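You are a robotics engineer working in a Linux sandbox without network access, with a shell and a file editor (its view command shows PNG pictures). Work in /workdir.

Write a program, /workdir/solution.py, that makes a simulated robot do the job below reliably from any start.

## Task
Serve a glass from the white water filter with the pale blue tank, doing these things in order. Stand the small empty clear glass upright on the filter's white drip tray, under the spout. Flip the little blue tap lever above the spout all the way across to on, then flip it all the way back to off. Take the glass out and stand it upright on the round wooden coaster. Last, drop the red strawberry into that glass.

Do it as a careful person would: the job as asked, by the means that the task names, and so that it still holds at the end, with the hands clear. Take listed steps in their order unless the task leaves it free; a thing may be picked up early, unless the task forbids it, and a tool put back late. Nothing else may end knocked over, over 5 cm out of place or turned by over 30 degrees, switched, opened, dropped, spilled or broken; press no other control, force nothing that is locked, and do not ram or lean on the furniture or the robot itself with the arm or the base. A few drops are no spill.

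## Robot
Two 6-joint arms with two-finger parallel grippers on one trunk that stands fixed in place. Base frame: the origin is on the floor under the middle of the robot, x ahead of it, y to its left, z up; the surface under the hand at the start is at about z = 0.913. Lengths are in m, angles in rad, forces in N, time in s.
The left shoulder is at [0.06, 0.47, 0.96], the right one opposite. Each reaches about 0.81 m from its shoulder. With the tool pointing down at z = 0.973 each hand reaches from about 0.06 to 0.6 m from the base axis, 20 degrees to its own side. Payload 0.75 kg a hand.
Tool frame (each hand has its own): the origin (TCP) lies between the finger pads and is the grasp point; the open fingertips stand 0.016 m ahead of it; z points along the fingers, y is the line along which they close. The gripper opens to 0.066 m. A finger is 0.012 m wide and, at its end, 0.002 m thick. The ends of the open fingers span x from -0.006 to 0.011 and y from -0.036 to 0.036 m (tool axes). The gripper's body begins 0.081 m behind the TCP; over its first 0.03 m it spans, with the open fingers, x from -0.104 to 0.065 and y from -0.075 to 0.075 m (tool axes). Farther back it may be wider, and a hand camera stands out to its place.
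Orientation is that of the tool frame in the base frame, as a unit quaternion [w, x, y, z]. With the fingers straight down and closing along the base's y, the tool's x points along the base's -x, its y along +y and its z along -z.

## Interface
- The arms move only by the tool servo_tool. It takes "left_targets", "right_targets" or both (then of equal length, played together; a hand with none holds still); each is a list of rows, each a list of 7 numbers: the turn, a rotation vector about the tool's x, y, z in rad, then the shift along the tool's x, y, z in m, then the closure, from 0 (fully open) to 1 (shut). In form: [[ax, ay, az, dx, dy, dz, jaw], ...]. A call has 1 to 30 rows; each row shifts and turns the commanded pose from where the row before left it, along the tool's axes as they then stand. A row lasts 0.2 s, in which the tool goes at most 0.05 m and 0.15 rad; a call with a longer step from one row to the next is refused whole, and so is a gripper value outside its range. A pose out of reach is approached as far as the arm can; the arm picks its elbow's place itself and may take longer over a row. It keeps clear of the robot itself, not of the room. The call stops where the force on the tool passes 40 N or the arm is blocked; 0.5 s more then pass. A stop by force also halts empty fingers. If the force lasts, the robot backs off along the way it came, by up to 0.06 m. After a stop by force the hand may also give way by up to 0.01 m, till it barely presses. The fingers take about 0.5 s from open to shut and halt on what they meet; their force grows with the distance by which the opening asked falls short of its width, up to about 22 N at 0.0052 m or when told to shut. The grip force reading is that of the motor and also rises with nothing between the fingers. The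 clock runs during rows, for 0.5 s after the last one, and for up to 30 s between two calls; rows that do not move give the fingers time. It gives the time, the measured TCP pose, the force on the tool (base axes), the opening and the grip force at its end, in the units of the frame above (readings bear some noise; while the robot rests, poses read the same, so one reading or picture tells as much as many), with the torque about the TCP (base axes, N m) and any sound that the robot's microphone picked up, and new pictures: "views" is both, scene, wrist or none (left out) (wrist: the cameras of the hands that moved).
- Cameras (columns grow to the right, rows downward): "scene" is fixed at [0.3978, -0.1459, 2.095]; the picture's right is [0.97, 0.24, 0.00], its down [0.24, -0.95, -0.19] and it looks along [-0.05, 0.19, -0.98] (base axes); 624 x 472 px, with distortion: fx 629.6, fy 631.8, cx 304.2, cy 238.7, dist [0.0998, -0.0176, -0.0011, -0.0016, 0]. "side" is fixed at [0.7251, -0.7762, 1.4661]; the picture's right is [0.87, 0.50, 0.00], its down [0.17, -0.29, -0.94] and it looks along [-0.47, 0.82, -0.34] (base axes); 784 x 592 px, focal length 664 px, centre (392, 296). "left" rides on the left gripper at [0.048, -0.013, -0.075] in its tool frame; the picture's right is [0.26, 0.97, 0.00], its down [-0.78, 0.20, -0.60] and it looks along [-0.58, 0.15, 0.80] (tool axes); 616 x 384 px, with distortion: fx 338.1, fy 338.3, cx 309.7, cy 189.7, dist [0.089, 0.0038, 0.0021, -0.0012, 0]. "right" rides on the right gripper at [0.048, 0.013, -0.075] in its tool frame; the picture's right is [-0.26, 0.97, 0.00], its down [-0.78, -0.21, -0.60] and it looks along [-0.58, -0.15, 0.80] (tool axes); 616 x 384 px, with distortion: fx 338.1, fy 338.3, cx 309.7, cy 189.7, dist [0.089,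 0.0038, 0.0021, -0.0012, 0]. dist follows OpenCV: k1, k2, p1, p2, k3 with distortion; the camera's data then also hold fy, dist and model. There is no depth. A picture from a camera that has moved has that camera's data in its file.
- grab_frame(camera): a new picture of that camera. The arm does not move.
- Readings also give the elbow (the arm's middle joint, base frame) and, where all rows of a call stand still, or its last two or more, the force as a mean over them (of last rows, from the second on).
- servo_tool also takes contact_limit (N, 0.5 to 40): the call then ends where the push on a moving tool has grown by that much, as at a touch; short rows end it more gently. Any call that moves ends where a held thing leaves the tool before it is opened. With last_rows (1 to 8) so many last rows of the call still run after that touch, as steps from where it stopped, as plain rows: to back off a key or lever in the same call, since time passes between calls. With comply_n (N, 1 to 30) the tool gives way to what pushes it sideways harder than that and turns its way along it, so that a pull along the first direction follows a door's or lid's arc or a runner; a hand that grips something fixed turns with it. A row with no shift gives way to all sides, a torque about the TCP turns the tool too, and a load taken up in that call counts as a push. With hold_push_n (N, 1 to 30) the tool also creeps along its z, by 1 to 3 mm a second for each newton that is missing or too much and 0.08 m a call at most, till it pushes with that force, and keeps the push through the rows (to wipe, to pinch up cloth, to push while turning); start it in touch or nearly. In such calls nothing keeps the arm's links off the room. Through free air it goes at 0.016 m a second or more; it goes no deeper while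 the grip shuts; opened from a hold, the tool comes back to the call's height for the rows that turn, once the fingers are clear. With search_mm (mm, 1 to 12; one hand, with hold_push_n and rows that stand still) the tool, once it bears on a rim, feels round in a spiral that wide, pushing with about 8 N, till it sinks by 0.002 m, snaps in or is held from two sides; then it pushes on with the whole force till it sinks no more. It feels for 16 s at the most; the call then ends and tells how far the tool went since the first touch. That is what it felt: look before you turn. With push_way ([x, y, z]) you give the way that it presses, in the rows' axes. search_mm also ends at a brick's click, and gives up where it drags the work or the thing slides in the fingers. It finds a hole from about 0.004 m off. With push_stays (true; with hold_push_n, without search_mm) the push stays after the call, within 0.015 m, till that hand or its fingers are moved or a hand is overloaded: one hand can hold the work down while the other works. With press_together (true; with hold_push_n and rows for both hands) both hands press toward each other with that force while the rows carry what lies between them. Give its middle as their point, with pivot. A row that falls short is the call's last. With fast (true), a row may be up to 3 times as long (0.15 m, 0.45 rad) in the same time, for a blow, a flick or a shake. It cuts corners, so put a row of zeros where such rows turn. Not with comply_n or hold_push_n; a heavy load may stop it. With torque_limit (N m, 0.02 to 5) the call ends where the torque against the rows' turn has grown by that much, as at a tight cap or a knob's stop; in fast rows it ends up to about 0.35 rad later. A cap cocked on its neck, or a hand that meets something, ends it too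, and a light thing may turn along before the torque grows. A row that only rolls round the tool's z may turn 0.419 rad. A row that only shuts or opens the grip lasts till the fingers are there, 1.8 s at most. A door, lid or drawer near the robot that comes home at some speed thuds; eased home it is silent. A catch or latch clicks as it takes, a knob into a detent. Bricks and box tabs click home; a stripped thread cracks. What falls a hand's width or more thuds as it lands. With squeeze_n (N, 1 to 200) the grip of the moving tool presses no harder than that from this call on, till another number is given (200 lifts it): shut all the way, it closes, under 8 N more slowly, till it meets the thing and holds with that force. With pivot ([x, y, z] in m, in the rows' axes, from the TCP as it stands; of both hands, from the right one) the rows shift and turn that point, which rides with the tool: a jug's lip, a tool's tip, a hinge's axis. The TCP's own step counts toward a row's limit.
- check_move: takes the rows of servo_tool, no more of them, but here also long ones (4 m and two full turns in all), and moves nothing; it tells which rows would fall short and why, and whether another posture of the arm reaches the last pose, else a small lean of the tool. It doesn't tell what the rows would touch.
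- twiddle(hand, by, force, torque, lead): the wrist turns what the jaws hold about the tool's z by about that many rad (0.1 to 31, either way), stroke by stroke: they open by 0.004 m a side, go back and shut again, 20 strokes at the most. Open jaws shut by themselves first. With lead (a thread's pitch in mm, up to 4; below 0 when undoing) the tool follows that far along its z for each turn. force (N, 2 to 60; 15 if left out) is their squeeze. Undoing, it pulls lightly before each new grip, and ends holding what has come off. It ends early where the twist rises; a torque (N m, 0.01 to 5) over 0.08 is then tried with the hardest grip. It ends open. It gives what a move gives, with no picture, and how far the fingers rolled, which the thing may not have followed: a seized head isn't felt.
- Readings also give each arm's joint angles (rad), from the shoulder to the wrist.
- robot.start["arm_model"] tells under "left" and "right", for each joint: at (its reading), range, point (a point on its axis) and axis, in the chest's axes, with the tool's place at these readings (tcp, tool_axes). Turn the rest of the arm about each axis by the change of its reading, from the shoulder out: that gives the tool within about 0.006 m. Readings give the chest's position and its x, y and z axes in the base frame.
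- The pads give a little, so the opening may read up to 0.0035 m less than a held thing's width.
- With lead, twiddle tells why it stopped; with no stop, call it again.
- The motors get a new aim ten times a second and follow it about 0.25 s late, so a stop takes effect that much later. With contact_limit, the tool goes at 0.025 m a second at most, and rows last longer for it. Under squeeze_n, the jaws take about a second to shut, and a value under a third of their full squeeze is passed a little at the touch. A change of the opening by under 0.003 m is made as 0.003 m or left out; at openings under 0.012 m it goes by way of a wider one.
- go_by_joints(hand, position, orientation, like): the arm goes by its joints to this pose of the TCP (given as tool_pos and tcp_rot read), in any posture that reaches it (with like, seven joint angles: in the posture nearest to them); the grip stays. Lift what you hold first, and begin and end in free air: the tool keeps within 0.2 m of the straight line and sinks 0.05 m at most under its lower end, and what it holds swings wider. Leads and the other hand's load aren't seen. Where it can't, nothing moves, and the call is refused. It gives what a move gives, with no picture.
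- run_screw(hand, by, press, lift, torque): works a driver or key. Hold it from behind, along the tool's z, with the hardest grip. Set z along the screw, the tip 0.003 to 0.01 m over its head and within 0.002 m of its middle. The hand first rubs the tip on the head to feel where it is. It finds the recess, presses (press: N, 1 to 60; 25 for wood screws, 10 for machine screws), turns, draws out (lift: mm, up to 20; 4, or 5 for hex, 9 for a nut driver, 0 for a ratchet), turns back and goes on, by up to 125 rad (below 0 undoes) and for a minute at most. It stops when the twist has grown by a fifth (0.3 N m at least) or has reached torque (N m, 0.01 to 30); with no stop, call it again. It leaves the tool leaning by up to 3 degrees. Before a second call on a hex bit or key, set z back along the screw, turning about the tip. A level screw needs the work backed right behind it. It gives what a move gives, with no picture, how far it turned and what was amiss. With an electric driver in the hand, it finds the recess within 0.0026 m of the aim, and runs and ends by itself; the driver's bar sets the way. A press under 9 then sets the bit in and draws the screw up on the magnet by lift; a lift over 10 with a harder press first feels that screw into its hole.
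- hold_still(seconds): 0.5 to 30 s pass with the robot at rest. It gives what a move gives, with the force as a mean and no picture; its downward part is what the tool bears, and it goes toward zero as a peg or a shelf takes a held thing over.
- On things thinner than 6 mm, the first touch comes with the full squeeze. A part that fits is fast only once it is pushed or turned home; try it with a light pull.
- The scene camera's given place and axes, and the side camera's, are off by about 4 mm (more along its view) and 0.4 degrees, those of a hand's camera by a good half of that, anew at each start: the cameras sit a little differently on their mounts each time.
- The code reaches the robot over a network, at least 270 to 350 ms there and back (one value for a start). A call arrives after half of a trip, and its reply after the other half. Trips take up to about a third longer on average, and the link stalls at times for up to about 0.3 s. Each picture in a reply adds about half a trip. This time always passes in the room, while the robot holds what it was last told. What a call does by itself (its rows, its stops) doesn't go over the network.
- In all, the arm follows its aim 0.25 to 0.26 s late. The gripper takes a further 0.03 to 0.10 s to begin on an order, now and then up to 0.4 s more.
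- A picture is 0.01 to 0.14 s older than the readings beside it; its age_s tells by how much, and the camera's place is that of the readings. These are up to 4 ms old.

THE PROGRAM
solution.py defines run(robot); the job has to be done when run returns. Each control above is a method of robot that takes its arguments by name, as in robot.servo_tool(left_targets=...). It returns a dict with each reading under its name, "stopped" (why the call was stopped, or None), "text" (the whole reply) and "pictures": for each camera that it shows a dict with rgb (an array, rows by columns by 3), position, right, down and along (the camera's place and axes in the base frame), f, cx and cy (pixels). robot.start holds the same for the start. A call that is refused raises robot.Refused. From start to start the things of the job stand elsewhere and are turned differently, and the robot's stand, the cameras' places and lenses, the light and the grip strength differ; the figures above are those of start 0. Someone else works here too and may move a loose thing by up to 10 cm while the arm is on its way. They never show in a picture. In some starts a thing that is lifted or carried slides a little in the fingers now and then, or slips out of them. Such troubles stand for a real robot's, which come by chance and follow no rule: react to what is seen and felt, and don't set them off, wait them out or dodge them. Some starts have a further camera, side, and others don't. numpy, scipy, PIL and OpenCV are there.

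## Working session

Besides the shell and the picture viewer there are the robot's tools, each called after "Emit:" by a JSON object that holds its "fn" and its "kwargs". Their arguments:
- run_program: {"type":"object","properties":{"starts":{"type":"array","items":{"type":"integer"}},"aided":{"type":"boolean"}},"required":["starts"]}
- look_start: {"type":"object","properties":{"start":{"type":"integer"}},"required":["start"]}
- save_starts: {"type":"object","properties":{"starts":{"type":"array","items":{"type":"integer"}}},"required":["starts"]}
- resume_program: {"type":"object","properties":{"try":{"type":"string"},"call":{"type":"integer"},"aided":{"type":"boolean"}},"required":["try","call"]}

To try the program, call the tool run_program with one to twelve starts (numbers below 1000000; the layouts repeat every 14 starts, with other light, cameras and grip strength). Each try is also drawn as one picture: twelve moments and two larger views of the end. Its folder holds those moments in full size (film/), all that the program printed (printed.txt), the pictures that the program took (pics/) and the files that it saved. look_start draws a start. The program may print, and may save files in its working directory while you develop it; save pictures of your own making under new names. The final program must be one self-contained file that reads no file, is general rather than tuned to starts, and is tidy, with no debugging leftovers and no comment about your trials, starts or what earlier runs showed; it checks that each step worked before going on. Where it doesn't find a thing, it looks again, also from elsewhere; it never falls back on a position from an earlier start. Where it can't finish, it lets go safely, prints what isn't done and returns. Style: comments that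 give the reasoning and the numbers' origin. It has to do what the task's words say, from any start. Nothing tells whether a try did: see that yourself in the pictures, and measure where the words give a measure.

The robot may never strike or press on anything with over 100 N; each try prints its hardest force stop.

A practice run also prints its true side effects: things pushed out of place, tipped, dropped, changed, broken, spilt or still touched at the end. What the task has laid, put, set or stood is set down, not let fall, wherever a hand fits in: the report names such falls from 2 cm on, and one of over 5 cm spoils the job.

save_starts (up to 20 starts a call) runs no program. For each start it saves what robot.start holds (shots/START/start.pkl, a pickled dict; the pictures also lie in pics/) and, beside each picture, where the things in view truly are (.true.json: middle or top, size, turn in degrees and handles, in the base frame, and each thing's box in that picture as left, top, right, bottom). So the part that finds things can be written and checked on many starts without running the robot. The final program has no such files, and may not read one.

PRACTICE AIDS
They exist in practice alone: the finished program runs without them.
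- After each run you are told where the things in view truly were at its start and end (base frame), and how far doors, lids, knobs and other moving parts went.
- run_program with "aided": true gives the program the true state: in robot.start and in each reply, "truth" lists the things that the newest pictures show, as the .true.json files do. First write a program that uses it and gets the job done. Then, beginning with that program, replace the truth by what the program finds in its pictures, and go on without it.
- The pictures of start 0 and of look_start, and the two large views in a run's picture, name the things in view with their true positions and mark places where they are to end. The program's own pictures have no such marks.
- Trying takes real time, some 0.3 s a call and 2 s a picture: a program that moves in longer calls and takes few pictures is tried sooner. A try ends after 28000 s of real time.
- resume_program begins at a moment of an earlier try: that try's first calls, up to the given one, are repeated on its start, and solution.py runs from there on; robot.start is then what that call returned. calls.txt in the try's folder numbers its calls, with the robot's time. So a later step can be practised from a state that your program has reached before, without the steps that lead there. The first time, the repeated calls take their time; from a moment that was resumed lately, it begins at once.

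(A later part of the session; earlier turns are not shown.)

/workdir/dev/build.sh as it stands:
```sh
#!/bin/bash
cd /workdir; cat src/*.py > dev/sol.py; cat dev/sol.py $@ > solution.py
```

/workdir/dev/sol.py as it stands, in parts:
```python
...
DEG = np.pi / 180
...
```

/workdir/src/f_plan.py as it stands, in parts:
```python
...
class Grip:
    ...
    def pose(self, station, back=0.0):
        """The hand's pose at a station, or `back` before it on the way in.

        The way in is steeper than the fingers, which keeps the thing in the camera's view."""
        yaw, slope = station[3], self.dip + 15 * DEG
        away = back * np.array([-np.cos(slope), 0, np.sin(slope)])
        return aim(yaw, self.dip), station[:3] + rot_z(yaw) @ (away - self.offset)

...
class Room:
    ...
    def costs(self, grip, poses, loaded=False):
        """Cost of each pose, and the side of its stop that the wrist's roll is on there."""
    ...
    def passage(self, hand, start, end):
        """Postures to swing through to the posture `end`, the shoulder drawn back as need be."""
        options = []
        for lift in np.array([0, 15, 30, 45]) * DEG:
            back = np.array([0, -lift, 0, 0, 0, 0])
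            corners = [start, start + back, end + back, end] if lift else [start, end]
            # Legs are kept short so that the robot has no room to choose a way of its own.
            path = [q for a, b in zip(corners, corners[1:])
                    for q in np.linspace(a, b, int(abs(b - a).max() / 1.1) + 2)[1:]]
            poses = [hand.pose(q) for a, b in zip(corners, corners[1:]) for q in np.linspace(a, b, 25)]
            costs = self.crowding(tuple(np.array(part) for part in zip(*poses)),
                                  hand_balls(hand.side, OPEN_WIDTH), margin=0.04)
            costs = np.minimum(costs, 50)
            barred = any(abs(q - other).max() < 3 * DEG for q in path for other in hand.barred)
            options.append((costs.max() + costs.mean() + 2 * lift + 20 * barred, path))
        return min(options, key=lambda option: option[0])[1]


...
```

```bash
cd /workdir && python3 - <<'E'
p='src/f_plan.py'
s=open(p).read()
old=s[s.index('        options = []\n        for lift in'):s.index('            poses = [hand.pose(q) for a, b in zip(corners')]
new='''        options = []
        for count in range(4):
            # Legs are kept short so that the robot has no room to choose a way of its own.
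            backs = [np.array([0, -15 * DEG * k, 0, 0, 0, 0]) for k in range(count + 1)]
            corners = [start + back for back in backs] + [end + back for back in reversed(backs)]
            path = [q for a, b in zip(corners, corners[1:])
                    for q in np.linspace(a, b, int(abs(b - a).max() / 1.1) + 2)[1:]]
'''
s=s.replace(old,new).replace('costs.max() + costs.mean() + 2 * lift + 20 * barred','costs.max() + costs.mean() + 0.5 * count + 20 * barred')
open(p,'w').write(s)
E
sed -n '/def passage/,/return min/p' src/f_plan.py; sed -n 280,370p src/g_job.py
```

```text
    def passage(self, hand, start, end):
        """Postures to swing through to the posture `end`, the shoulder drawn back as need be."""
        options = []
        for count in range(4):
            # Legs are kept short so that the robot has no room to choose a way of its own.
            backs = [np.array([0, -15 * DEG * k, 0, 0, 0, 0]) for k in range(count + 1)]
            corners = [start + back for back in backs] + [end + back for back in reversed(backs)]
            path = [q for a, b in zip(corners, corners[1:])
                    for q in np.linspace(a, b, int(abs(b - a).max() / 1.1) + 2)[1:]]
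            poses = [hand.pose(q) for a, b in zip(corners, corners[1:]) for q in np.linspace(a, b, 25)]
            costs = self.crowding(tuple(np.array(part) for part in zip(*poses)),
                                  hand_balls(hand.side, OPEN_WIDTH), margin=0.04)
            costs = np.minimum(costs, 50)
            barred = any(abs(q - other).max() < 3 * DEG for q in path for other in hand.barred)
            options.append((costs.max() + costs.mean() + 0.5 * count + 20 * barred, path))
        return min(options, key=lambda option: option[0])[1]

    def relay_spot(self, thing, end):
        """A free spot at which the thing can change hands or grips on its way: (cost, spot)."""
        room, grips = self.room, self.grips(thing)
        ends = [[room.ways_in(grip, place)[:8] for grip in grips] for place in (thing.foot, end)]
        options = []
        for spot in room.free_spots(thing):
            ways = [room.ways_in(grip, spot) for grip in grips]
            options.append((sum(min((pair[0] for a, b in zip(side, ways) for pair in pairings(a, b)[:1]),
                                    default=np.inf) for side in ends)
                            + 3 * (apart(thing.foot, spot) + apart(spot, end)), spot))
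        spots = [spot for cost, spot in sorted(options, key=lambda option: option[0])[:4] if cost < np.inf]
        return min(((self.plan(thing, thing.foot, spot)[0] + self.plan(thing, spot, end)[0], spot)
                    for spot in spots), key=lambda option: option[0], default=(np.inf, None))

    def pick(self, grip, yaw):
        hand, thing = grip.hand, grip.thing
        is_glass = thing is self.room.glass
        backs = (0.095, 0.068, 0.045, 0.028, 0.013, 0) if is_glass else (0.085, 0.05, 0.022, 0)
        find = functools.partial(self.follow, thing)
        self.come_near(grip, yaw, find)
        self.close_in(yaw, find, backs, 0.0015 if is_glass else 0.003)
        grip.taken_from = thing.foot
        grip.holds_at(thing.foot)
        grip.offset[1] = 0  # the fingers centre it
        if is_glass:  # 12 mm under its width gives the full squeeze
            hand.set_fingers(2 * GLASS_R - 0.012, look=True)
        else:
            hand.set_fingers(0, BERRY_SQUEEZE, look=True)
        self.holding = True
        self.check_hold(self.look(hand))
        thing.tried_from = []

    def still_held(self):
        """Whether the fingers stand as wide as the thing, less the 4 mm that their pads give."""
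        thing = self.grip.thing
        slack = 0.0055 if thing is self.room.glass else 0.011  # the fruit is oblong and tapers
        return abs(self.grip.hand.width() + 0.004 - 2 * thing.radius) < slack

    def check_hold(self, view):
        """See that the thing is still in the fingers, and where it sits there."""
        grip, thing = self.grip, self.grip.thing
        if not self.still_held():
            raise Trouble(f"the {thing.name} is not in the fingers")
        station = grip.station()
        if thing is self.room.glass:
            self.room.hide_spout(view)
            rim = station[:3] + UP * GLASS_H
            edges, middle = fit_rim(view, rim, lattice((-4, -4, -12), (4, 4, 4), 0.8))
            if edges < 0.56:  # it may have slid far: down, and out towards the fingertips
                far = fit_rim(view, rim, lattice((-6, -2.4, -44), (24, 2.4, 4), 0.8) @ rot_z(station[3]).T)
                edges, middle = far if far[0] > 0.56 else (edges, middle)
            # Chance fits reach 0.5, so a weaker one counts only where the rim was expected.
            if edges > (0.45 if np.linalg.norm(middle - rim) < 0.004 else 0.54):
                grip.holds_at(middle - UP * GLASS_H)
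                grip.unseen = 0
            elif apart(rim, self.under_spout()) > 0.06:  # nearer, the spout hides most of the rim
                grip.unseen += 1
        thing.foot = thing.seen_at = grip.station()[:3]

    def hold_is_poor(self):
        """Whether the glass hangs by the last of its rim or by the fingertips, or sits who knows how."""
        ahead, _, up = self.grip.offset
        return self.grip.thing is self.room.glass and (
            up + GLASS_H < 0.005 or ahead > 0.014 or self.grip.unseen > 1)

    def go_with_load(self, stations, **options):
        grip = self.grip
        grip.hand.move(*(grip.pose(station) for station in stations), **options)
        grip.thing.foot = grip.station()[:3]
        view = self.look(grip.hand)
        self.check_hold(view)
        return view

    def carry(self, target, yaw, watch=None, any_hold=False):
        """Take what is held to above `target()` in short legs; `watch` sees each leg's picture."""
        room, grip, thing = self.room, self.grip, self.grip.thing
        for _ in range(6):
            planned, offset, here = target(), grip.offset, grip.station()
            start = self.lifted(thing, thing.foot, here[3]) if here[2] < CARRY_Z - 0.004 else here
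            path = room.route(grip, start, self.lifted(thing, planned, yaw))[1]
            for _, other, _ in room.ways_in(grip, planned)[:12] if path is None else []:
                if path is None:
                    yaw, path = other, room.route(grip, start, self.lifted(thing, planned, other))[1]
            if path is None:
                raise Trouble(f"this grip does not get the {thing.name} to its place")
            for leg in [[start]] + np.array_split(path, (len(path) + 3) // 4):
                if self.hold_is_poor() and not any_hold:
                    raise Trouble("the glass has slid in the fingers")
                view = self.go_with_load(leg, step=0.015)
                if watch:
```

```bash
cd /workdir && dev/build.sh && awk 'length>110' src/*.py; python3 -m pyflakes solution.py 2>&1 | head; python3 - <<'E'
import ast,re
s=open('/workdir/solution.py').read()
t=ast.parse(s)
names=set()
for n in ast.walk(t):
    if isinstance(n,(ast.FunctionDef,ast.ClassDef)): names.add(n.name)
    if isinstance(n,ast.Assign):
        for tg in n.targets:
            for m in ast.walk(tg):
                if isinstance(m,ast.Name): names.add(m.id)
                if isinstance(m,ast.Attribute): names.add(m.attr)
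for n in sorted(names):
    if len(re.findall(r'\b'+re.escape(n)+r'\b',s))<2: print('unused',n)
E
```

```text
python3.13: No module named pyflakes
```

```bash
cd /workdir && dev/build.sh dev/trace.py && wc -l solution.py
```

```text
1792 solution.py
```

Emit:
{"fn": "run_program", "kwargs": {"starts": [146,147,148,149,150,151,152,153,156,157,158,159], "aided": true}}

```text
start 146: the program ran to its end; ended at 287 s after 142 calls; force stops 0; side effects: none; picture: runs/038_start146/film.png
truly, at the start (base frame, m): juice glass middle [0.465, -0.135, 0.956], turned 67.0 degrees; water filter stand top [0.5, 0.1, 0.929], turned -90.0 degrees; water filter tap middle [0.524, 0.1, 1.094], turned to -0.0 degrees (shut 0.0, open 38.0); coaster middle [0.349, -0.299, 0.916], turned -11.0 degrees; strawberry middle [0.389, -0.009, 0.93], turned 115.0 degrees; lemon half middle [0.4, -0.65, 0.931], turned -90.0 degrees; batter jug middle [0.59, 0.394, 0.973], turned -120.0 degrees; orange half middle [0.4, -0.75, 0.931], turned -90.0 degrees; water pitcher middle [0.614, -0.337, 0.998], turned -110.0 degrees; grounds cup middle [0.62, -0.5, 0.938], turned -90.0 degrees; teaspoon middle [0.608, -0.62, 0.918], turned -82.0 degrees
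truly, at the end (base frame, m): juice glass middle [0.35, -0.298, 0.962], turned 67.0 degrees; water filter stand top [0.5, 0.101, 0.929], turned -90.0 degrees; water filter tap middle [0.524, 0.1, 1.094], turned to 0.1 degrees (shut 0.0, open 38.0); coaster middle [0.349, -0.299, 0.916], turned -11.0 degrees; strawberry middle [0.347, -0.299, 0.945], turned 114.0 degrees; lemon half middle [0.4, -0.65, 0.931], turned -90.0 degrees; batter jug middle [0.59, 0.394, 0.973], turned -120.0 degrees; orange half middle [0.4, -0.75, 0.931], turned -90.0 degrees; water pitcher middle [0.614, -0.337, 0.998], turned -110.0 degrees; grounds cup middle [0.62, -0.5, 0.938], turned -90.0 degrees; teaspoon middle [0.608, -0.62, 0.918], turned -82.0 degrees
truly, parts that move: water filter tap turns from 0 (shut) to 38 (open) degrees: -0 at the start, -0 to 37.9 on the way, 0.1 at the end; waffle iron switch turns from 0 (shut) to 38 (open) degrees: 0 at the start, 0 to 0 on the way, 0 at the end; waffle iron lid turns from 0 (shut) to 100 (open) degrees: -0 at the start, -0 to -0 on the way, -0 at the end
Done.

start 147: the program ran to its end; ended at 258 s after 134 calls; force stops 0; side effects: none; picture: runs/038_start147/film.png
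truly, at the start (base frame, m): juice glass middle [0.583, 0.149, 0.956], turned 49.0 degrees; water filter stand top [0.5, 0.3, 0.929], turned -90.0 degrees; water filter tap middle [0.524, 0.3, 1.094], turned to -0.0 degrees (shut 0.0, open 38.0); coaster middle [0.385, -0.112, 0.916], turned 146.0 degrees; strawberry middle [0.357, 0.132, 0.93], turned 130.0 degrees; lemon half middle [0.4, -0.45, 0.931], turned -90.0 degrees; orange half middle [0.4, -0.55, 0.931], turned -90.0 degrees; orange half middle [0.4, -0.65, 0.931], turned -90.0 degrees; filter tank middle [0.633, 0.3, 1.158], turned -90.0 degrees; batter jug middle [0.59, 0.594, 0.973], turned -120.0 degrees; mug middle [0.579, -0.643, 0.961], turned -130.0 degrees; water filter middle [0.57, 0.3, 0.998], turned -90.0 degrees; teaspoon middle [0.608, -0.42, 0.918], turned -82.0 degrees; coffee bean jar middle [0.67, -0.51, 0.973], turned -90.0 degrees; grounds cup middle [0.62, -0.3, 0.938], turned -90.0 degrees; waffle iron switch middle [0.684, 0.489, 0.935], turned to 0.0 degrees (shut 0.0, open 38.0)
truly, at the end (base frame, m): juice glass middle [0.384, -0.109, 0.962], turned -3.0 degrees; water filter stand top [0.5, 0.3, 0.929], turned -90.0 degrees; water filter tap middle [0.524, 0.3, 1.094], turned to 0.0 degrees (shut 0.0, open 38.0); coaster middle [0.385, -0.112, 0.916], turned 146.0 degrees; strawberry middle [0.388, -0.108, 0.941], turned 60.0 degrees; lemon half middle [0.4, -0.45, 0.931], turned -90.0 degrees; orange half middle [0.4, -0.55, 0.931], turned -90.0 degrees; orange half middle [0.4, -0.65, 0.931], turned -90.0 degrees; filter tank middle [0.633, 0.3, 1.158], turned -90.0 degrees; batter jug middle [0.59, 0.594, 0.973], turned -120.0 degrees; mug middle [0.579, -0.643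, 0.961], turned -130.0 degrees; water filter middle [0.57, 0.3, 0.998], turned -90.0 degrees; teaspoon middle [0.608, -0.42, 0.918], turned -82.0 degrees; coffee bean jar middle [0.67, -0.51, 0.973], turned -90.0 degrees; grounds cup middle [0.62, -0.3, 0.938], turned -90.0 degrees; waffle iron switch middle [0.684, 0.489, 0.935], turned to 0.0 degrees (shut 0.0, open 38.0)
truly, parts that move: water filter tap turns from 0 (shut) to 38 (open) degrees: -0 at the start, -0 to 37.8 on the way, 0 at the end; waffle iron switch turns from 0 (shut) to 38 (open) degrees: 0 at the start, 0 to 0 on the way, 0 at the end; citrus press lever turns from -75 (shut) to 0 (open) degrees: -75 at the start, -75 to -75 on the way, -75 at the end; waffle iron lid turns from 0 (shut) to 100 (open) degrees: -0 at the start, -0 to -0 on the way, -0 at the end
Done.

start 148: the program ran to its end; ended at 219 s after 113 calls; force stops 0; side effects: none; picture: runs/038_start148/film.png
truly, at the start (base frame, m): juice glass middle [0.449, -0.009, 0.956], turned 134.0 degrees; water filter stand top [0.5, 0.15, 0.929], turned -90.0 degrees; water filter tap middle [0.524, 0.15, 1.094], turned to -0.0 degrees (shut 0.0, open 38.0); coaster middle [0.327, -0.17, 0.916], turned 110.0 degrees; strawberry middle [0.323, -0.05, 0.93], turned 75.0 degrees; lemon half middle [0.4, -0.6, 0.931], turned -90.0 degrees; orange half middle [0.4, -0.7, 0.931], turned -90.0 degrees; batter jug middle [0.59, 0.444, 0.973], turned -120.0 degrees; grounds cup middle [0.62, -0.45, 0.938], turned -90.0 degrees; teaspoon middle [0.608, -0.57, 0.918], turned -82.0 degrees; water pitcher middle [0.614, -0.287, 0.998], turned -110.0 degrees; orange half middle [0.4, -0.8, 0.931], turned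 -90.0 degrees
truly, at the end (base frame, m): juice glass middle [0.326, -0.169, 0.962], turned 83.0 degrees; water filter stand top [0.499, 0.15, 0.929], turned -90.0 degrees; water filter tap middle [0.523, 0.15, 1.094], turned to -0.0 degrees (shut 0.0, open 38.0); coaster middle [0.327, -0.17, 0.916], turned 110.0 degrees; strawberry middle [0.324, -0.168, 0.945], turned 73.0 degrees; lemon half middle [0.4, -0.6, 0.931], turned -90.0 degrees; orange half middle [0.4, -0.7, 0.931], turned -90.0 degrees; batter jug middle [0.59, 0.444, 0.973], turned -120.0 degrees; grounds cup middle [0.62, -0.45, 0.938], turned -90.0 degrees; teaspoon middle [0.608, -0.57, 0.918], turned -82.0 degrees; water pitcher middle [0.614, -0.287, 0.998], turned -110.0 degrees; orange half middle [0.4, -0.8, 0.931], turned -90.0 degrees
truly, parts that move: water filter tap turns from 0 (shut) to 38 (open) degrees: -0 at the start, -0 to 37.8 on the way, -0 at the end; waffle iron switch turns from 0 (shut) to 38 (open) degrees: 0 at the start, 0 to 0 on the way, 0 at the end; waffle iron lid turns from 0 (shut) to 100 (open) degrees: -0 at the start, -0 to -0 on the way, -0 at the end
Trying to stand the glass on the tray: the glass has moved.
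Done.

start 149: the program ran to its end; ended at 244 s after 125 calls; force stops 0; side effects: none; picture: runs/038_start149/film.png
truly, at the start (base frame, m): juice glass middle [0.577, -0.1, 0.956], turned -78.0 degrees; water filter stand top [0.5, 0.15, 0.929], turned -90.0 degrees; water filter tap middle [0.524, 0.15, 1.094], turned to -0.0 degrees (shut 0.0, open 38.0); coaster middle [0.352, -0.098, 0.916], turned -176.0 degrees; strawberry middle [0.321, 0.045, 0.93], turned -172.0 degrees; lemon half middle [0.4, -0.6, 0.931], turned -90.0 degrees; orange half middle [0.4, -0.7, 0.931], turned -90.0 degrees; batter jug middle [0.59, 0.444, 0.973], turned -120.0 degrees; grounds cup middle [0.62, -0.45, 0.938], turned -90.0 degrees; teaspoon middle [0.608, -0.57, 0.918], turned -82.0 degrees; water pitcher middle [0.614, -0.287, 0.998], turned -110.0 degrees; orange half middle [0.4, -0.8, 0.931], turned -90.0 degrees
truly, at the end (base frame, m): juice glass middle [0.351, -0.098, 0.962], turned -81.0 degrees; water filter stand top [0.5, 0.15, 0.929], turned -90.0 degrees; water filter tap middle [0.524, 0.15, 1.094], turned to 0.1 degrees (shut 0.0, open 38.0); coaster middle [0.352, -0.098, 0.916], turned -176.0 degrees; strawberry middle [0.352, -0.094, 0.945], turned -173.0 degrees; lemon half middle [0.4, -0.6, 0.931], turned -90.0 degrees; orange half middle [0.4, -0.7, 0.931], turned -90.0 degrees; batter jug middle [0.59, 0.444, 0.973], turned -120.0 degrees; grounds cup middle [0.62, -0.45, 0.938], turned -90.0 degrees; teaspoon middle [0.608, -0.57, 0.918], turned -82.0 degrees; water pitcher middle [0.614, -0.287, 0.998], turned -110.0 degrees; orange half middle [0.4, -0.8, 0.931], turned -90.0 degrees
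truly, parts that move: water filter tap turns from 0 (shut) to 38 (open) degrees: -0 at the start, -0 to 37.9 on the way, 0.1 at the end; soda maker head slides from 0 (shut) to 83 (open) mm: 0 at the start, 0 to 0 on the way, 0 at the end; soda maker button slides from 0 (shut) to 4 (open) mm: -0 at the start, -0 to -0 on the way, -0 at the end; waffle iron switch turns from 0 (shut) to 38 (open) degrees: 0 at the start, 0 to 0 on the way, 0 at the end; waffle iron lid turns from 0 (shut) to 100 (open) degrees: -0 at the start, -0 to -0 on the way, -0 at the end
Done.

start 150: the program ran to its end; ended at 205 s after 101 calls; force stops 0; side effects: none; picture: runs/038_start150/film.png
truly, at the start (base frame, m): juice glass middle [0.458, -0.045, 0.956], turned -61.0 degrees; water filter stand top [0.5, 0.1, 0.929], turned -90.0 degrees; water filter tap middle [0.524, 0.1, 1.094], turned to -0.0 degrees (shut 0.0, open 38.0); coaster middle [0.311, -0.151, 0.916], turned -133.0 degrees; strawberry middle [0.332, -0.041, 0.93], turned 137.0 degrees; lemon half middle [0.4, -0.65, 0.931], turned -90.0 degrees; batter jug middle [0.59, 0.394, 0.973], turned -120.0 degrees; orange half middle [0.4, -0.75, 0.931], turned -90.0 degrees; water pitcher middle [0.614, -0.337, 0.998], turned -110.0 degrees; grounds cup middle [0.62, -0.5, 0.938], turned -90.0 degrees; teaspoon middle [0.608, -0.62, 0.918], turned -82.0 degrees
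truly, at the end (base frame, m): juice glass middle [0.311, -0.152, 0.962], turned -70.0 degrees; water filter stand top [0.497, 0.092, 0.929], turned -88.0 degrees; water filter tap middle [0.521, 0.093, 1.094], turned to -0.0 degrees (shut 0.0, open 38.0); coaster middle [0.311, -0.151, 0.916], turned -133.0 degrees; strawberry middle [0.312, -0.154, 0.945], turned 136.0 degrees; lemon half middle [0.4, -0.65, 0.931], turned -90.0 degrees; batter jug middle [0.59, 0.394, 0.973], turned -120.0 degrees; orange half middle [0.4, -0.75, 0.931], turned -90.0 degrees; water pitcher middle [0.614, -0.337, 0.998], turned -110.0 degrees; grounds cup middle [0.62, -0.5, 0.938], turned -90.0 degrees; teaspoon middle [0.608, -0.62, 0.918], turned -82.0 degrees
truly, parts that move: water filter tap turns from 0 (shut) to 38 (open) degrees: -0 at the start, -0 to 37.8 on the way, -0 at the end; waffle iron switch turns from 0 (shut) to 38 (open) degrees: 0 at the start, 0 to 0 on the way, 0 at the end; waffle iron lid turns from 0 (shut) to 100 (open) degrees: -0 at the start, -0 to -0 on the way, -0 at the end
Done.

start 151: the program ran to its end; ended at 256 s after 128 calls; force stops 0; side effects: none; picture: runs/038_start151/film.png
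truly, at the start (base frame, m): juice glass middle [0.454, -0.113, 0.956], turned -3.0 degrees; water filter stand top [0.55, 0.1, 0.929], turned -90.0 degrees; water filter tap middle [0.574, 0.1, 1.094], turned to -0.0 degrees (shut 0.0, open 38.0); coaster middle [0.47, -0.23, 0.916], turned 164.0 degrees; strawberry middle [0.353, -0.134, 0.93], turned -42.0 degrees; lemon half middle [0.45, -0.65, 0.931], turned -90.0 degrees; orange half middle [0.45, -0.75, 0.931], turned -90.0 degrees; batter jug middle [0.64, 0.394, 0.973], turned -120.0 degrees; water pitcher middle [0.664, -0.337, 0.998], turned -110.0 degrees; grounds cup middle [0.67, -0.5, 0.938], turned -90.0 degrees
truly, at the end (base frame, m): juice glass middle [0.469, -0.228, 0.962], turned 25.0 degrees; water filter stand top [0.549, 0.099, 0.929], turned -90.0 degrees; water filter tap middle [0.573, 0.099, 1.094], turned to -0.0 degrees (shut 0.0, open 38.0); coaster middle [0.47, -0.23, 0.916], turned 164.0 degrees; strawberry middle [0.469, -0.223, 0.943], turned -17.0 degrees; lemon half middle [0.45, -0.65, 0.931], turned -90.0 degrees; orange half middle [0.45, -0.75, 0.931], turned -90.0 degrees; batter jug middle [0.64, 0.394, 0.973], turned -120.0 degrees; water pitcher middle [0.664, -0.337, 0.998], turned -110.0 degrees; grounds cup middle [0.67, -0.5, 0.938], turned -90.0 degrees
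truly, parts that move: water filter tap turns from 0 (shut) to 38 (open) degrees: -0 at the start, -0 to 37.9 on the way, -0 at the end; waffle iron switch turns from 0 (shut) to 38 (open) degrees: 0 at the start, 0 to 0 on the way, 0 at the end; waffle iron lid turns from 0 (shut) to 100 (open) degrees: -0 at the start, -0 to -0 on the way, -0 at the end; citrus press lever turns from -75 (shut) to 0 (open) degrees: -75 at the start, -75 to -74.9 on the way, -74.9 at the end
Trying to drop the strawberry into the glass: the strawberry has moved.
Done.

start 152: the program ran to its end; ended at 340 s after 172 calls; force stops 0; side effects: none; picture: runs/038_start152/film.png
truly, at the start (base frame, m): juice glass middle [0.595, -0.131, 0.956], turned -27.0 degrees; water filter stand top [0.55, 0.15, 0.929], turned -90.0 degrees; water filter tap middle [0.574, 0.15, 1.094], turned to -0.0 degrees (shut 0.0, open 38.0); coaster middle [0.374, -0.244, 0.916], turned -145.0 degrees; strawberry middle [0.414, -0.122, 0.93], turned -68.0 degrees; lemon half middle [0.45, -0.6, 0.931], turned -90.0 degrees; orange half middle [0.45, -0.7, 0.931], turned -90.0 degrees; batter jug middle [0.64, 0.444, 0.973], turned -120.0 degrees; grounds cup middle [0.67, -0.45, 0.938], turned -90.0 degrees; orange half middle [0.45, -0.8, 0.931], turned -90.0 degrees; teaspoon middle [0.658, -0.57, 0.918], turned -82.0 degrees; water pitcher middle [0.664, -0.287, 0.998], turned -110.0 degrees
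truly, at the end (base frame, m): juice glass middle [0.377, -0.247, 0.962], turned 2.0 degrees; water filter stand top [0.55, 0.15, 0.929], turned -90.0 degrees; water filter tap middle [0.574, 0.15, 1.094], turned to 0.1 degrees (shut 0.0, open 38.0); coaster middle [0.374, -0.244, 0.916], turned -146.0 degrees; strawberry middle [0.383, -0.241, 0.945], turned -68.0 degrees; lemon half middle [0.45, -0.6, 0.931], turned -90.0 degrees; orange half middle [0.45, -0.7, 0.931], turned -90.0 degrees; batter jug middle [0.64, 0.444, 0.973], turned -120.0 degrees; grounds cup middle [0.67, -0.45, 0.938], turned -90.0 degrees; orange half middle [0.45, -0.8, 0.931], turned -90.0 degrees; teaspoon middle [0.658, -0.57, 0.918], turned -82.0 degrees; water pitcher middle [0.664, -0.287, 0.998], turned -110.0 degrees
truly, parts that move: water filter tap turns from 0 (shut) to 38 (open) degrees: -0 at the start, -0 to 37.9 on the way, 0.1 at the end; soda maker head slides from 0 (shut) to 83 (open) mm: 0 at the start, 0 to 0 on the way, 0 at the end; soda maker button slides from 0 (shut) to 4 (open) mm: -0 at the start, -0 to -0 on the way, -0 at the end; waffle iron switch turns from 0 (shut) to 38 (open) degrees: 0 at the start, 0 to 0 on the way, 0 at the end; waffle iron lid turns from 0 (shut) to 100 (open) degrees: -0 at the start, -0 to -0 on the way, -0 at the end; citrus press lever turns from -75 (shut) to 0 (open) degrees: -75 at the start, -75 to -75 on the way, -75 at the end
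Trying to stand the glass on the tray: the glass has slid in the fingers.
Trying to stand the glass on the tray: the glass is not where it was.
Done.

start 153: the program ran to its end; ended at 191 s after 98 calls; force stops 0; side effects: none; picture: runs/038_start153/film.png
truly, at the start (base frame, m): juice glass middle [0.337, -0.141, 0.956], turned -144.0 degrees; water filter stand top [0.5, 0.05, 0.929], turned -90.0 degrees; water filter tap middle [0.524, 0.05, 1.094], turned to -0.0 degrees (shut 0.0, open 38.0); coaster middle [0.311, -0.294, 0.916], turned -164.0 degrees; strawberry middle [0.326, -0.065, 0.93], turned -169.0 degrees; lemon half middle [0.4, -0.7, 0.931], turned -90.0 degrees; batter jug middle [0.59, 0.344, 0.973], turned -120.0 degrees; water pitcher middle [0.614, -0.387, 0.998], turned -110.0 degrees; grounds cup middle [0.62, -0.55, 0.938], turned -90.0 degrees; orange half middle [0.4, -0.8, 0.931], turned -90.0 degrees; teaspoon middle [0.608, -0.67, 0.918], turned -82.0 degrees
truly, at the end (base frame, m): juice glass middle [0.312, -0.294, 0.962], turned -145.0 degrees; water filter stand top [0.5, 0.05, 0.929], turned -90.0 degrees; water filter tap middle [0.524, 0.05, 1.094], turned to 0.1 degrees (shut 0.0, open 38.0); coaster middle [0.311, -0.294, 0.916], turned -164.0 degrees; strawberry middle [0.309, -0.298, 0.944], turned -179.0 degrees; lemon half middle [0.4, -0.7, 0.931], turned -90.0 degrees; batter jug middle [0.59, 0.344, 0.973], turned -120.0 degrees; water pitcher middle [0.614, -0.387, 0.998], turned -110.0 degrees; grounds cup middle [0.62, -0.55, 0.938], turned -90.0 degrees; orange half middle [0.4, -0.8, 0.931], turned -90.0 degrees; teaspoon middle [0.608, -0.67, 0.918], turned -82.0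 degrees
truly, parts that move: water filter tap turns from 0 (shut) to 38 (open) degrees: -0 at the start, -0 to 37.8 on the way, 0.1 at the end; waffle iron switch turns from 0 (shut) to 38 (open) degrees: 0 at the start, 0 to 0 on the way, 0 at the end; waffle iron lid turns from 0 (shut) to 100 (open) degrees: -0 at the start, -0 to -0 on the way, -0 at the end; citrus press lever turns from -75 (shut) to 0 (open) degrees: -75 at the start, -75 to -75 on the way, -75 at the end; soda maker head slides from 0 (shut) to 83 (open) mm: 0 at the start, 0 to 0 on the way, 0 at the end; soda maker button slides from 0 (shut) to 4 (open) mm: -0 at the start, -0 to -0 on the way, -0 at the end
Done.

start 156: the program ran to its end; ended at 204 s after 102 calls; force stops 0; side effects: none; picture: runs/038_start156/film.png
truly, at the start (base frame, m): juice glass middle [0.502, -0.153, 0.956], turned 76.0 degrees; water filter stand top [0.5, 0.1, 0.929], turned -90.0 degrees; water filter tap middle [0.524, 0.1, 1.094], turned to -0.0 degrees (shut 0.0, open 38.0); coaster middle [0.396, -0.343, 0.916], turned -67.0 degrees; strawberry middle [0.368, -0.121, 0.93], turned 172.0 degrees; lemon half middle [0.4, -0.65, 0.931], turned -90.0 degrees; batter jug middle [0.59, 0.394, 0.973], turned -120.0 degrees; orange half middle [0.4, -0.75, 0.931], turned -90.0 degrees; water pitcher middle [0.614, -0.337, 0.998], turned -110.0 degrees; grounds cup middle [0.62, -0.5, 0.938], turned -90.0 degrees; teaspoon middle [0.608, -0.62, 0.918], turned -82.0 degrees
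truly, at the end (base frame, m): juice glass middle [0.396, -0.341, 0.962], turned 8.0 degrees; water filter stand top [0.499, 0.101, 0.929], turned -90.0 degrees; water filter tap middle [0.523, 0.1, 1.094], turned to 0.1 degrees (shut 0.0, open 38.0); coaster middle [0.396, -0.343, 0.916], turned -67.0 degrees; strawberry middle [0.395, -0.34, 0.945], turned 172.0 degrees; lemon half middle [0.4, -0.65, 0.931], turned -90.0 degrees; batter jug middle [0.59, 0.394, 0.973], turned -120.0 degrees; orange half middle [0.4, -0.75, 0.931], turned -90.0 degrees; water pitcher middle [0.614, -0.337, 0.998], turned -110.0 degrees; grounds cup middle [0.62, -0.5, 0.938], turned -90.0 degrees; teaspoon middle [0.608, -0.62, 0.918], turned -82.0 degrees
truly, parts that move: water filter tap turns from 0 (shut) to 38 (open) degrees: -0 at the start, -0 to 38 on the way, 0.1 at the end; soda maker head slides from 0 (shut) to 83 (open) mm: 0 at the start, 0 to 0 on the way, 0 at the end; soda maker button slides from 0 (shut) to 4 (open) mm: -0 at the start, -0 to -0 on the way, -0 at the end; waffle iron switch turns from 0 (shut) to 38 (open) degrees: 0 at the start, 0 to 0 on the way, 0 at the end; waffle iron lid turns from 0 (shut) to 100 (open) degrees: -0 at the start, -0 to -0 on the way, -0 at the end
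Done.

start 157: the program ran to its end; ended at 260 s after 124 calls; force stops 0; side effects: none; picture: runs/038_start157/film.png
truly, at the start (base frame, m): juice glass middle [0.415, -0.088, 0.956], turned -178.0 degrees; water filter stand top [0.5, 0.1, 0.929], turned -90.0 degrees; water filter tap middle [0.524, 0.1, 1.094], turned to -0.0 degrees (shut 0.0, open 38.0); coaster middle [0.557, -0.163, 0.916], turned -122.0 degrees; strawberry middle [0.314, -0.121, 0.93], turned -164.0 degrees; lemon half middle [0.4, -0.65, 0.931], turned -90.0 degrees; batter jug middle [0.59, 0.394, 0.973], turned -120.0 degrees; orange half middle [0.4, -0.75, 0.931], turned -90.0 degrees; water pitcher middle [0.614, -0.337, 0.998], turned -110.0 degrees; grounds cup middle [0.62, -0.5, 0.938], turned -90.0 degrees; teaspoon middle [0.608, -0.62, 0.918], turned -82.0 degrees
truly, at the end (base frame, m): juice glass middle [0.557, -0.161, 0.962], turned 175.0 degrees; water filter stand top [0.497, 0.101, 0.929], turned -90.0 degrees; water filter tap middle [0.521, 0.101, 1.094], turned to 0.3 degrees (shut 0.0, open 38.0); coaster middle [0.557, -0.163, 0.916], turned -122.0 degrees; strawberry middle [0.555, -0.165, 0.945], turned -164.0 degrees; lemon half middle [0.4, -0.65, 0.931], turned -90.0 degrees; batter jug middle [0.59, 0.394, 0.973], turned -120.0 degrees; orange half middle [0.4, -0.75, 0.931], turned -90.0 degrees; water pitcher middle [0.614, -0.337, 0.998], turned -110.0 degrees; grounds cup middle [0.62, -0.5, 0.938], turned -90.0 degrees; teaspoon middle [0.608, -0.62, 0.918], turned -82.0 degrees
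truly, parts that move: water filter tap turns from 0 (shut) to 38 (open) degrees: -0 at the start, -0 to 38 on the way, 0.3 at the end; waffle iron switch turns from 0 (shut) to 38 (open) degrees: 0 at the start, 0 to 0 on the way, 0 at the end; waffle iron lid turns from 0 (shut) to 100 (open) degrees: -0 at the start, -0 to -0 on the way, -0 at the end; citrus press lever turns from -75 (shut) to 0 (open) degrees: -75 at the start, -75 to -75 on the way, -75 at the end; soda maker button slides from 0 (shut) to 4 (open) mm: -0 at the start, -0 to -0 on the way, -0 at the end; soda maker head slides from 0 (shut) to 83 (open) mm: 0 at the start, 0 to 0 on the way, 0 at the end
Trying to stand the glass on the tray: the glass has slid in the fingers.
Done.

start 158: the program ran to its end; ended at 220 s after 107 calls; force stops 0; side effects: none; picture: runs/038_start158/film.png
truly, at the start (base frame, m): juice glass middle [0.546, -0.117, 0.956], turned -53.0 degrees; water filter stand top [0.5, 0.1, 0.929], turned -90.0 degrees; water filter tap middle [0.524, 0.1, 1.094], turned to -0.0 degrees (shut 0.0, open 38.0); coaster middle [0.306, -0.222, 0.916], turned 159.0 degrees; strawberry middle [0.313, -0.126, 0.93], turned -143.0 degrees; lemon half middle [0.4, -0.65, 0.931], turned -90.0 degrees; batter jug middle [0.59, 0.394, 0.973], turned -120.0 degrees; orange half middle [0.4, -0.75, 0.931], turned -90.0 degrees; water pitcher middle [0.614, -0.337, 0.998], turned -110.0 degrees; grounds cup middle [0.62, -0.5, 0.938], turned -90.0 degrees; teaspoon middle [0.608, -0.62, 0.918], turned -82.0 degrees
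truly, at the end (base frame, m): juice glass middle [0.307, -0.226, 0.962], turned -22.0 degrees; water filter stand top [0.499, 0.099, 0.929], turned -90.0 degrees; water filter tap middle [0.523, 0.099, 1.094], turned to 0.3 degrees (shut 0.0, open 38.0); coaster middle [0.306, -0.222, 0.916], turned 158.0 degrees; strawberry middle [0.307, -0.226, 0.945], turned -143.0 degrees; lemon half middle [0.4, -0.65, 0.931], turned -90.0 degrees; batter jug middle [0.59, 0.394, 0.973], turned -120.0 degrees; orange half middle [0.4, -0.75, 0.931], turned -90.0 degrees; water pitcher middle [0.614, -0.337, 0.998], turned -110.0 degrees; grounds cup middle [0.62, -0.5, 0.938], turned -90.0 degrees; teaspoon middle [0.608, -0.62, 0.918], turned -82.0 degrees
truly, parts that move: water filter tap turns from 0 (shut) to 38 (open) degrees: -0 at the start, -0 to 38 on the way, 0.3 at the end; soda maker head slides from 0 (shut) to 83 (open) mm: 0 at the start, 0 to 0 on the way, 0 at the end; soda maker button slides from 0 (shut) to 4 (open) mm: -0 at the start, -0 to -0 on the way, -0 at the end; waffle iron switch turns from 0 (shut) to 38 (open) degrees: 0 at the start, 0 to 0 on the way, 0 at the end; waffle iron lid turns from 0 (shut) to 100 (open) degrees: -0 at the start, -0 to -0 on the way, -0 at the end; citrus press lever turns from -75 (shut) to 0 (open) degrees: -75 at the start, -75 to -75 on the way, -75 at the end
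Done.

start 159: the program ran to its end; ended at 321 s after 164 calls; force stops 0; side effects: none; picture: runs/038_start159/film.png
truly, at the start (base frame, m): juice glass middle [0.495, -0.065, 0.956], turned -174.0 degrees; water filter stand top [0.5, 0.2, 0.929], turned -90.0 degrees; water filter tap middle [0.524, 0.2, 1.094], turned to -0.0 degrees (shut 0.0, open 38.0); coaster middle [0.388, -0.194, 0.916], turned -56.0 degrees; strawberry middle [0.363, 0.002, 0.93], turned -127.0 degrees; lemon half middle [0.4, -0.55, 0.931], turned -90.0 degrees; orange half middle [0.4, -0.65, 0.931], turned -90.0 degrees; batter jug middle [0.59, 0.494, 0.973], turned -120.0 degrees; orange half middle [0.4, -0.75, 0.931], turned -90.0 degrees; grounds cup middle [0.62, -0.4, 0.938], turned -90.0 degrees; teaspoon middle [0.608, -0.52, 0.918], turned -82.0 degrees; filter tank middle [0.633, 0.2, 1.158], turned -90.0 degrees; water pitcher middle [0.614, -0.237, 0.998], turned -110.0 degrees; mug middle [0.579, -0.743, 0.961], turned -130.0 degrees; coffee bean jar middle [0.67, -0.61, 0.973], turned -90.0 degrees; water filter middle [0.57, 0.2, 0.998], turned -90.0 degrees
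truly, at the end (base frame, m): juice glass middle [0.386, -0.192, 0.962], turned 158.0 degrees; water filter stand top [0.498, 0.201, 0.929], turned -90.0 degrees; water filter tap middle [0.522, 0.201, 1.094], turned to 0.1 degrees (shut 0.0, open 38.0); coaster middle [0.388, -0.194, 0.916], turned -56.0 degrees; strawberry middle [0.384, -0.194, 0.945], turned -126.0 degrees; lemon half middle [0.4, -0.55, 0.931], turned -90.0 degrees; orange half middle [0.4, -0.65, 0.931], turned -90.0 degrees; batter jug middle [0.59, 0.494, 0.973], turned -120.0 degrees; orange half middle [0.4, -0.75, 0.931], turned -90.0 degrees; grounds cup middle [0.62, -0.4, 0.938], turned -90.0 degrees; teaspoon middle [0.608, -0.52, 0.918], turned -82.0 degrees; filter tank middle [0.632, 0.201, 1.158], turned -90.0 degrees; water pitcher middle [0.614, -0.237, 0.998], turned -110.0 degrees; mug middle [0.579, -0.743, 0.961], turned -130.0 degrees; coffee bean jar middle [0.67, -0.61, 0.973], turned -90.0 degrees; water filter middle [0.568, 0.201, 0.998], turned -90.0 degrees
truly, parts that move: water filter tap turns from 0 (shut) to 38 (open) degrees: -0 at the start, -0 to 38 on the way, 0.1 at the end; waffle iron switch turns from 0 (shut) to 38 (open) degrees: 0 at the start, 0 to 0 on the way, 0 at the end; waffle iron lid turns from 0 (shut) to 100 (open) degrees: -0 at the start, -0 to -0 on the way, -0 at the end
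Trying to stand the glass on the tray: the glass has slid in the fingers.
Trying to stand the glass on the tray: the glass has slid in the fingers.
Done.
```

```bash
cd /workdir; grep -h TROUBLE runs/038*/trace.txt | sort | uniq -c; for d in runs/038*; do echo $d $(grep -c swing $d/trace.txt) $(grep -c NOMATCH $d/trace.txt) $(grep swing $d/trace.txt | sed -E 's/.*\[ *-?[0-9]+ +(-?[0-9]+).*/\1/' | sort -n | head -1); done; grep swing runs/038_start152/trace.txt | head -40
```

```text
      1 TROUBLE the glass has moved
      4 TROUBLE the glass has slid in the fingers
      1 TROUBLE the glass is not where it was
      1 TROUBLE the strawberry has moved
runs/038_start146 30 0 -34
runs/038_start147 34 7 -34
runs/038_start148 29 0 -34
runs/038_start149 28 0 -34
runs/038_start150 24 0 -34
runs/038_start151 27 1 -34
runs/038_start152 36 0 -19
runs/038_start153 16 0 -26
runs/038_start156 20 0 -34
runs/038_start157 24 0 -34
runs/038_start158 19 1 -31
runs/038_start159 38 0 -34
  swing r [ 14  -7  84  -9  90 -46]
  swing r [ 28   6  78 -18  72 -93]
  swing r [  42   18   71  -27   54 -139]
  swing r [  44   19   71  -31   54 -135]
  swing r [ 31   1  81 -18  83 -62]
  swing r [  0 -19  91   0 109   0]
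  swing l [-37   4  80  30  91  47]
  swing l [-73  27  69  60  73  93]
  swing l [-41   3  77  31  95  45]
  swing l [  0 -19  91   0 109   0]
  swing l [-10  -1  87 -32  89 -47]
  swing l [-20  15  84 -64  69 -94]
  swing l [-30  13  89 -31  59 -44]
  swing l [-41  10  93   1  49   6]
  swing l [-52   7  96  32  38  55]
  swing l [-63   4 100  64  28 105]
  swing l [-63  23  76  60  43 103]
  swing l [-58   2  86  64  62  87]
  swing l [-46   2  80  36  64  35]
  swing l [-35   1  74   7  67 -18]
  swing l [-23   1  69 -21  69 -70]
  swing l [ -12    1   63  -49   71 -122]
  swing l [ -12   16   63  -49   71 -122]
  swing l [ -13   -1   68  -50   65 -119]
  swing l [-24  -3  76 -21  61 -66]
  swing l [-35  -6  84   7  57 -12]
  swing l [-45  -8  93  36  53  41]
  swing l [-56 -11 101  64  48  94]
  swing l [-56   4 101  64  48  94]
  swing l [-39   4  81  32  90  42]
  swing l [  0 -19  91   0 109   0]
  swing r [ 38   4  78 -29  93 -47]
  swing r [ 76  26  66 -57  77 -93]
  swing r [ 68  19  75 -43  86 -86]
  swing r [ 32 -13  93 -21  98 -47]
  swing r [  0 -19  91   0 109   0]
```

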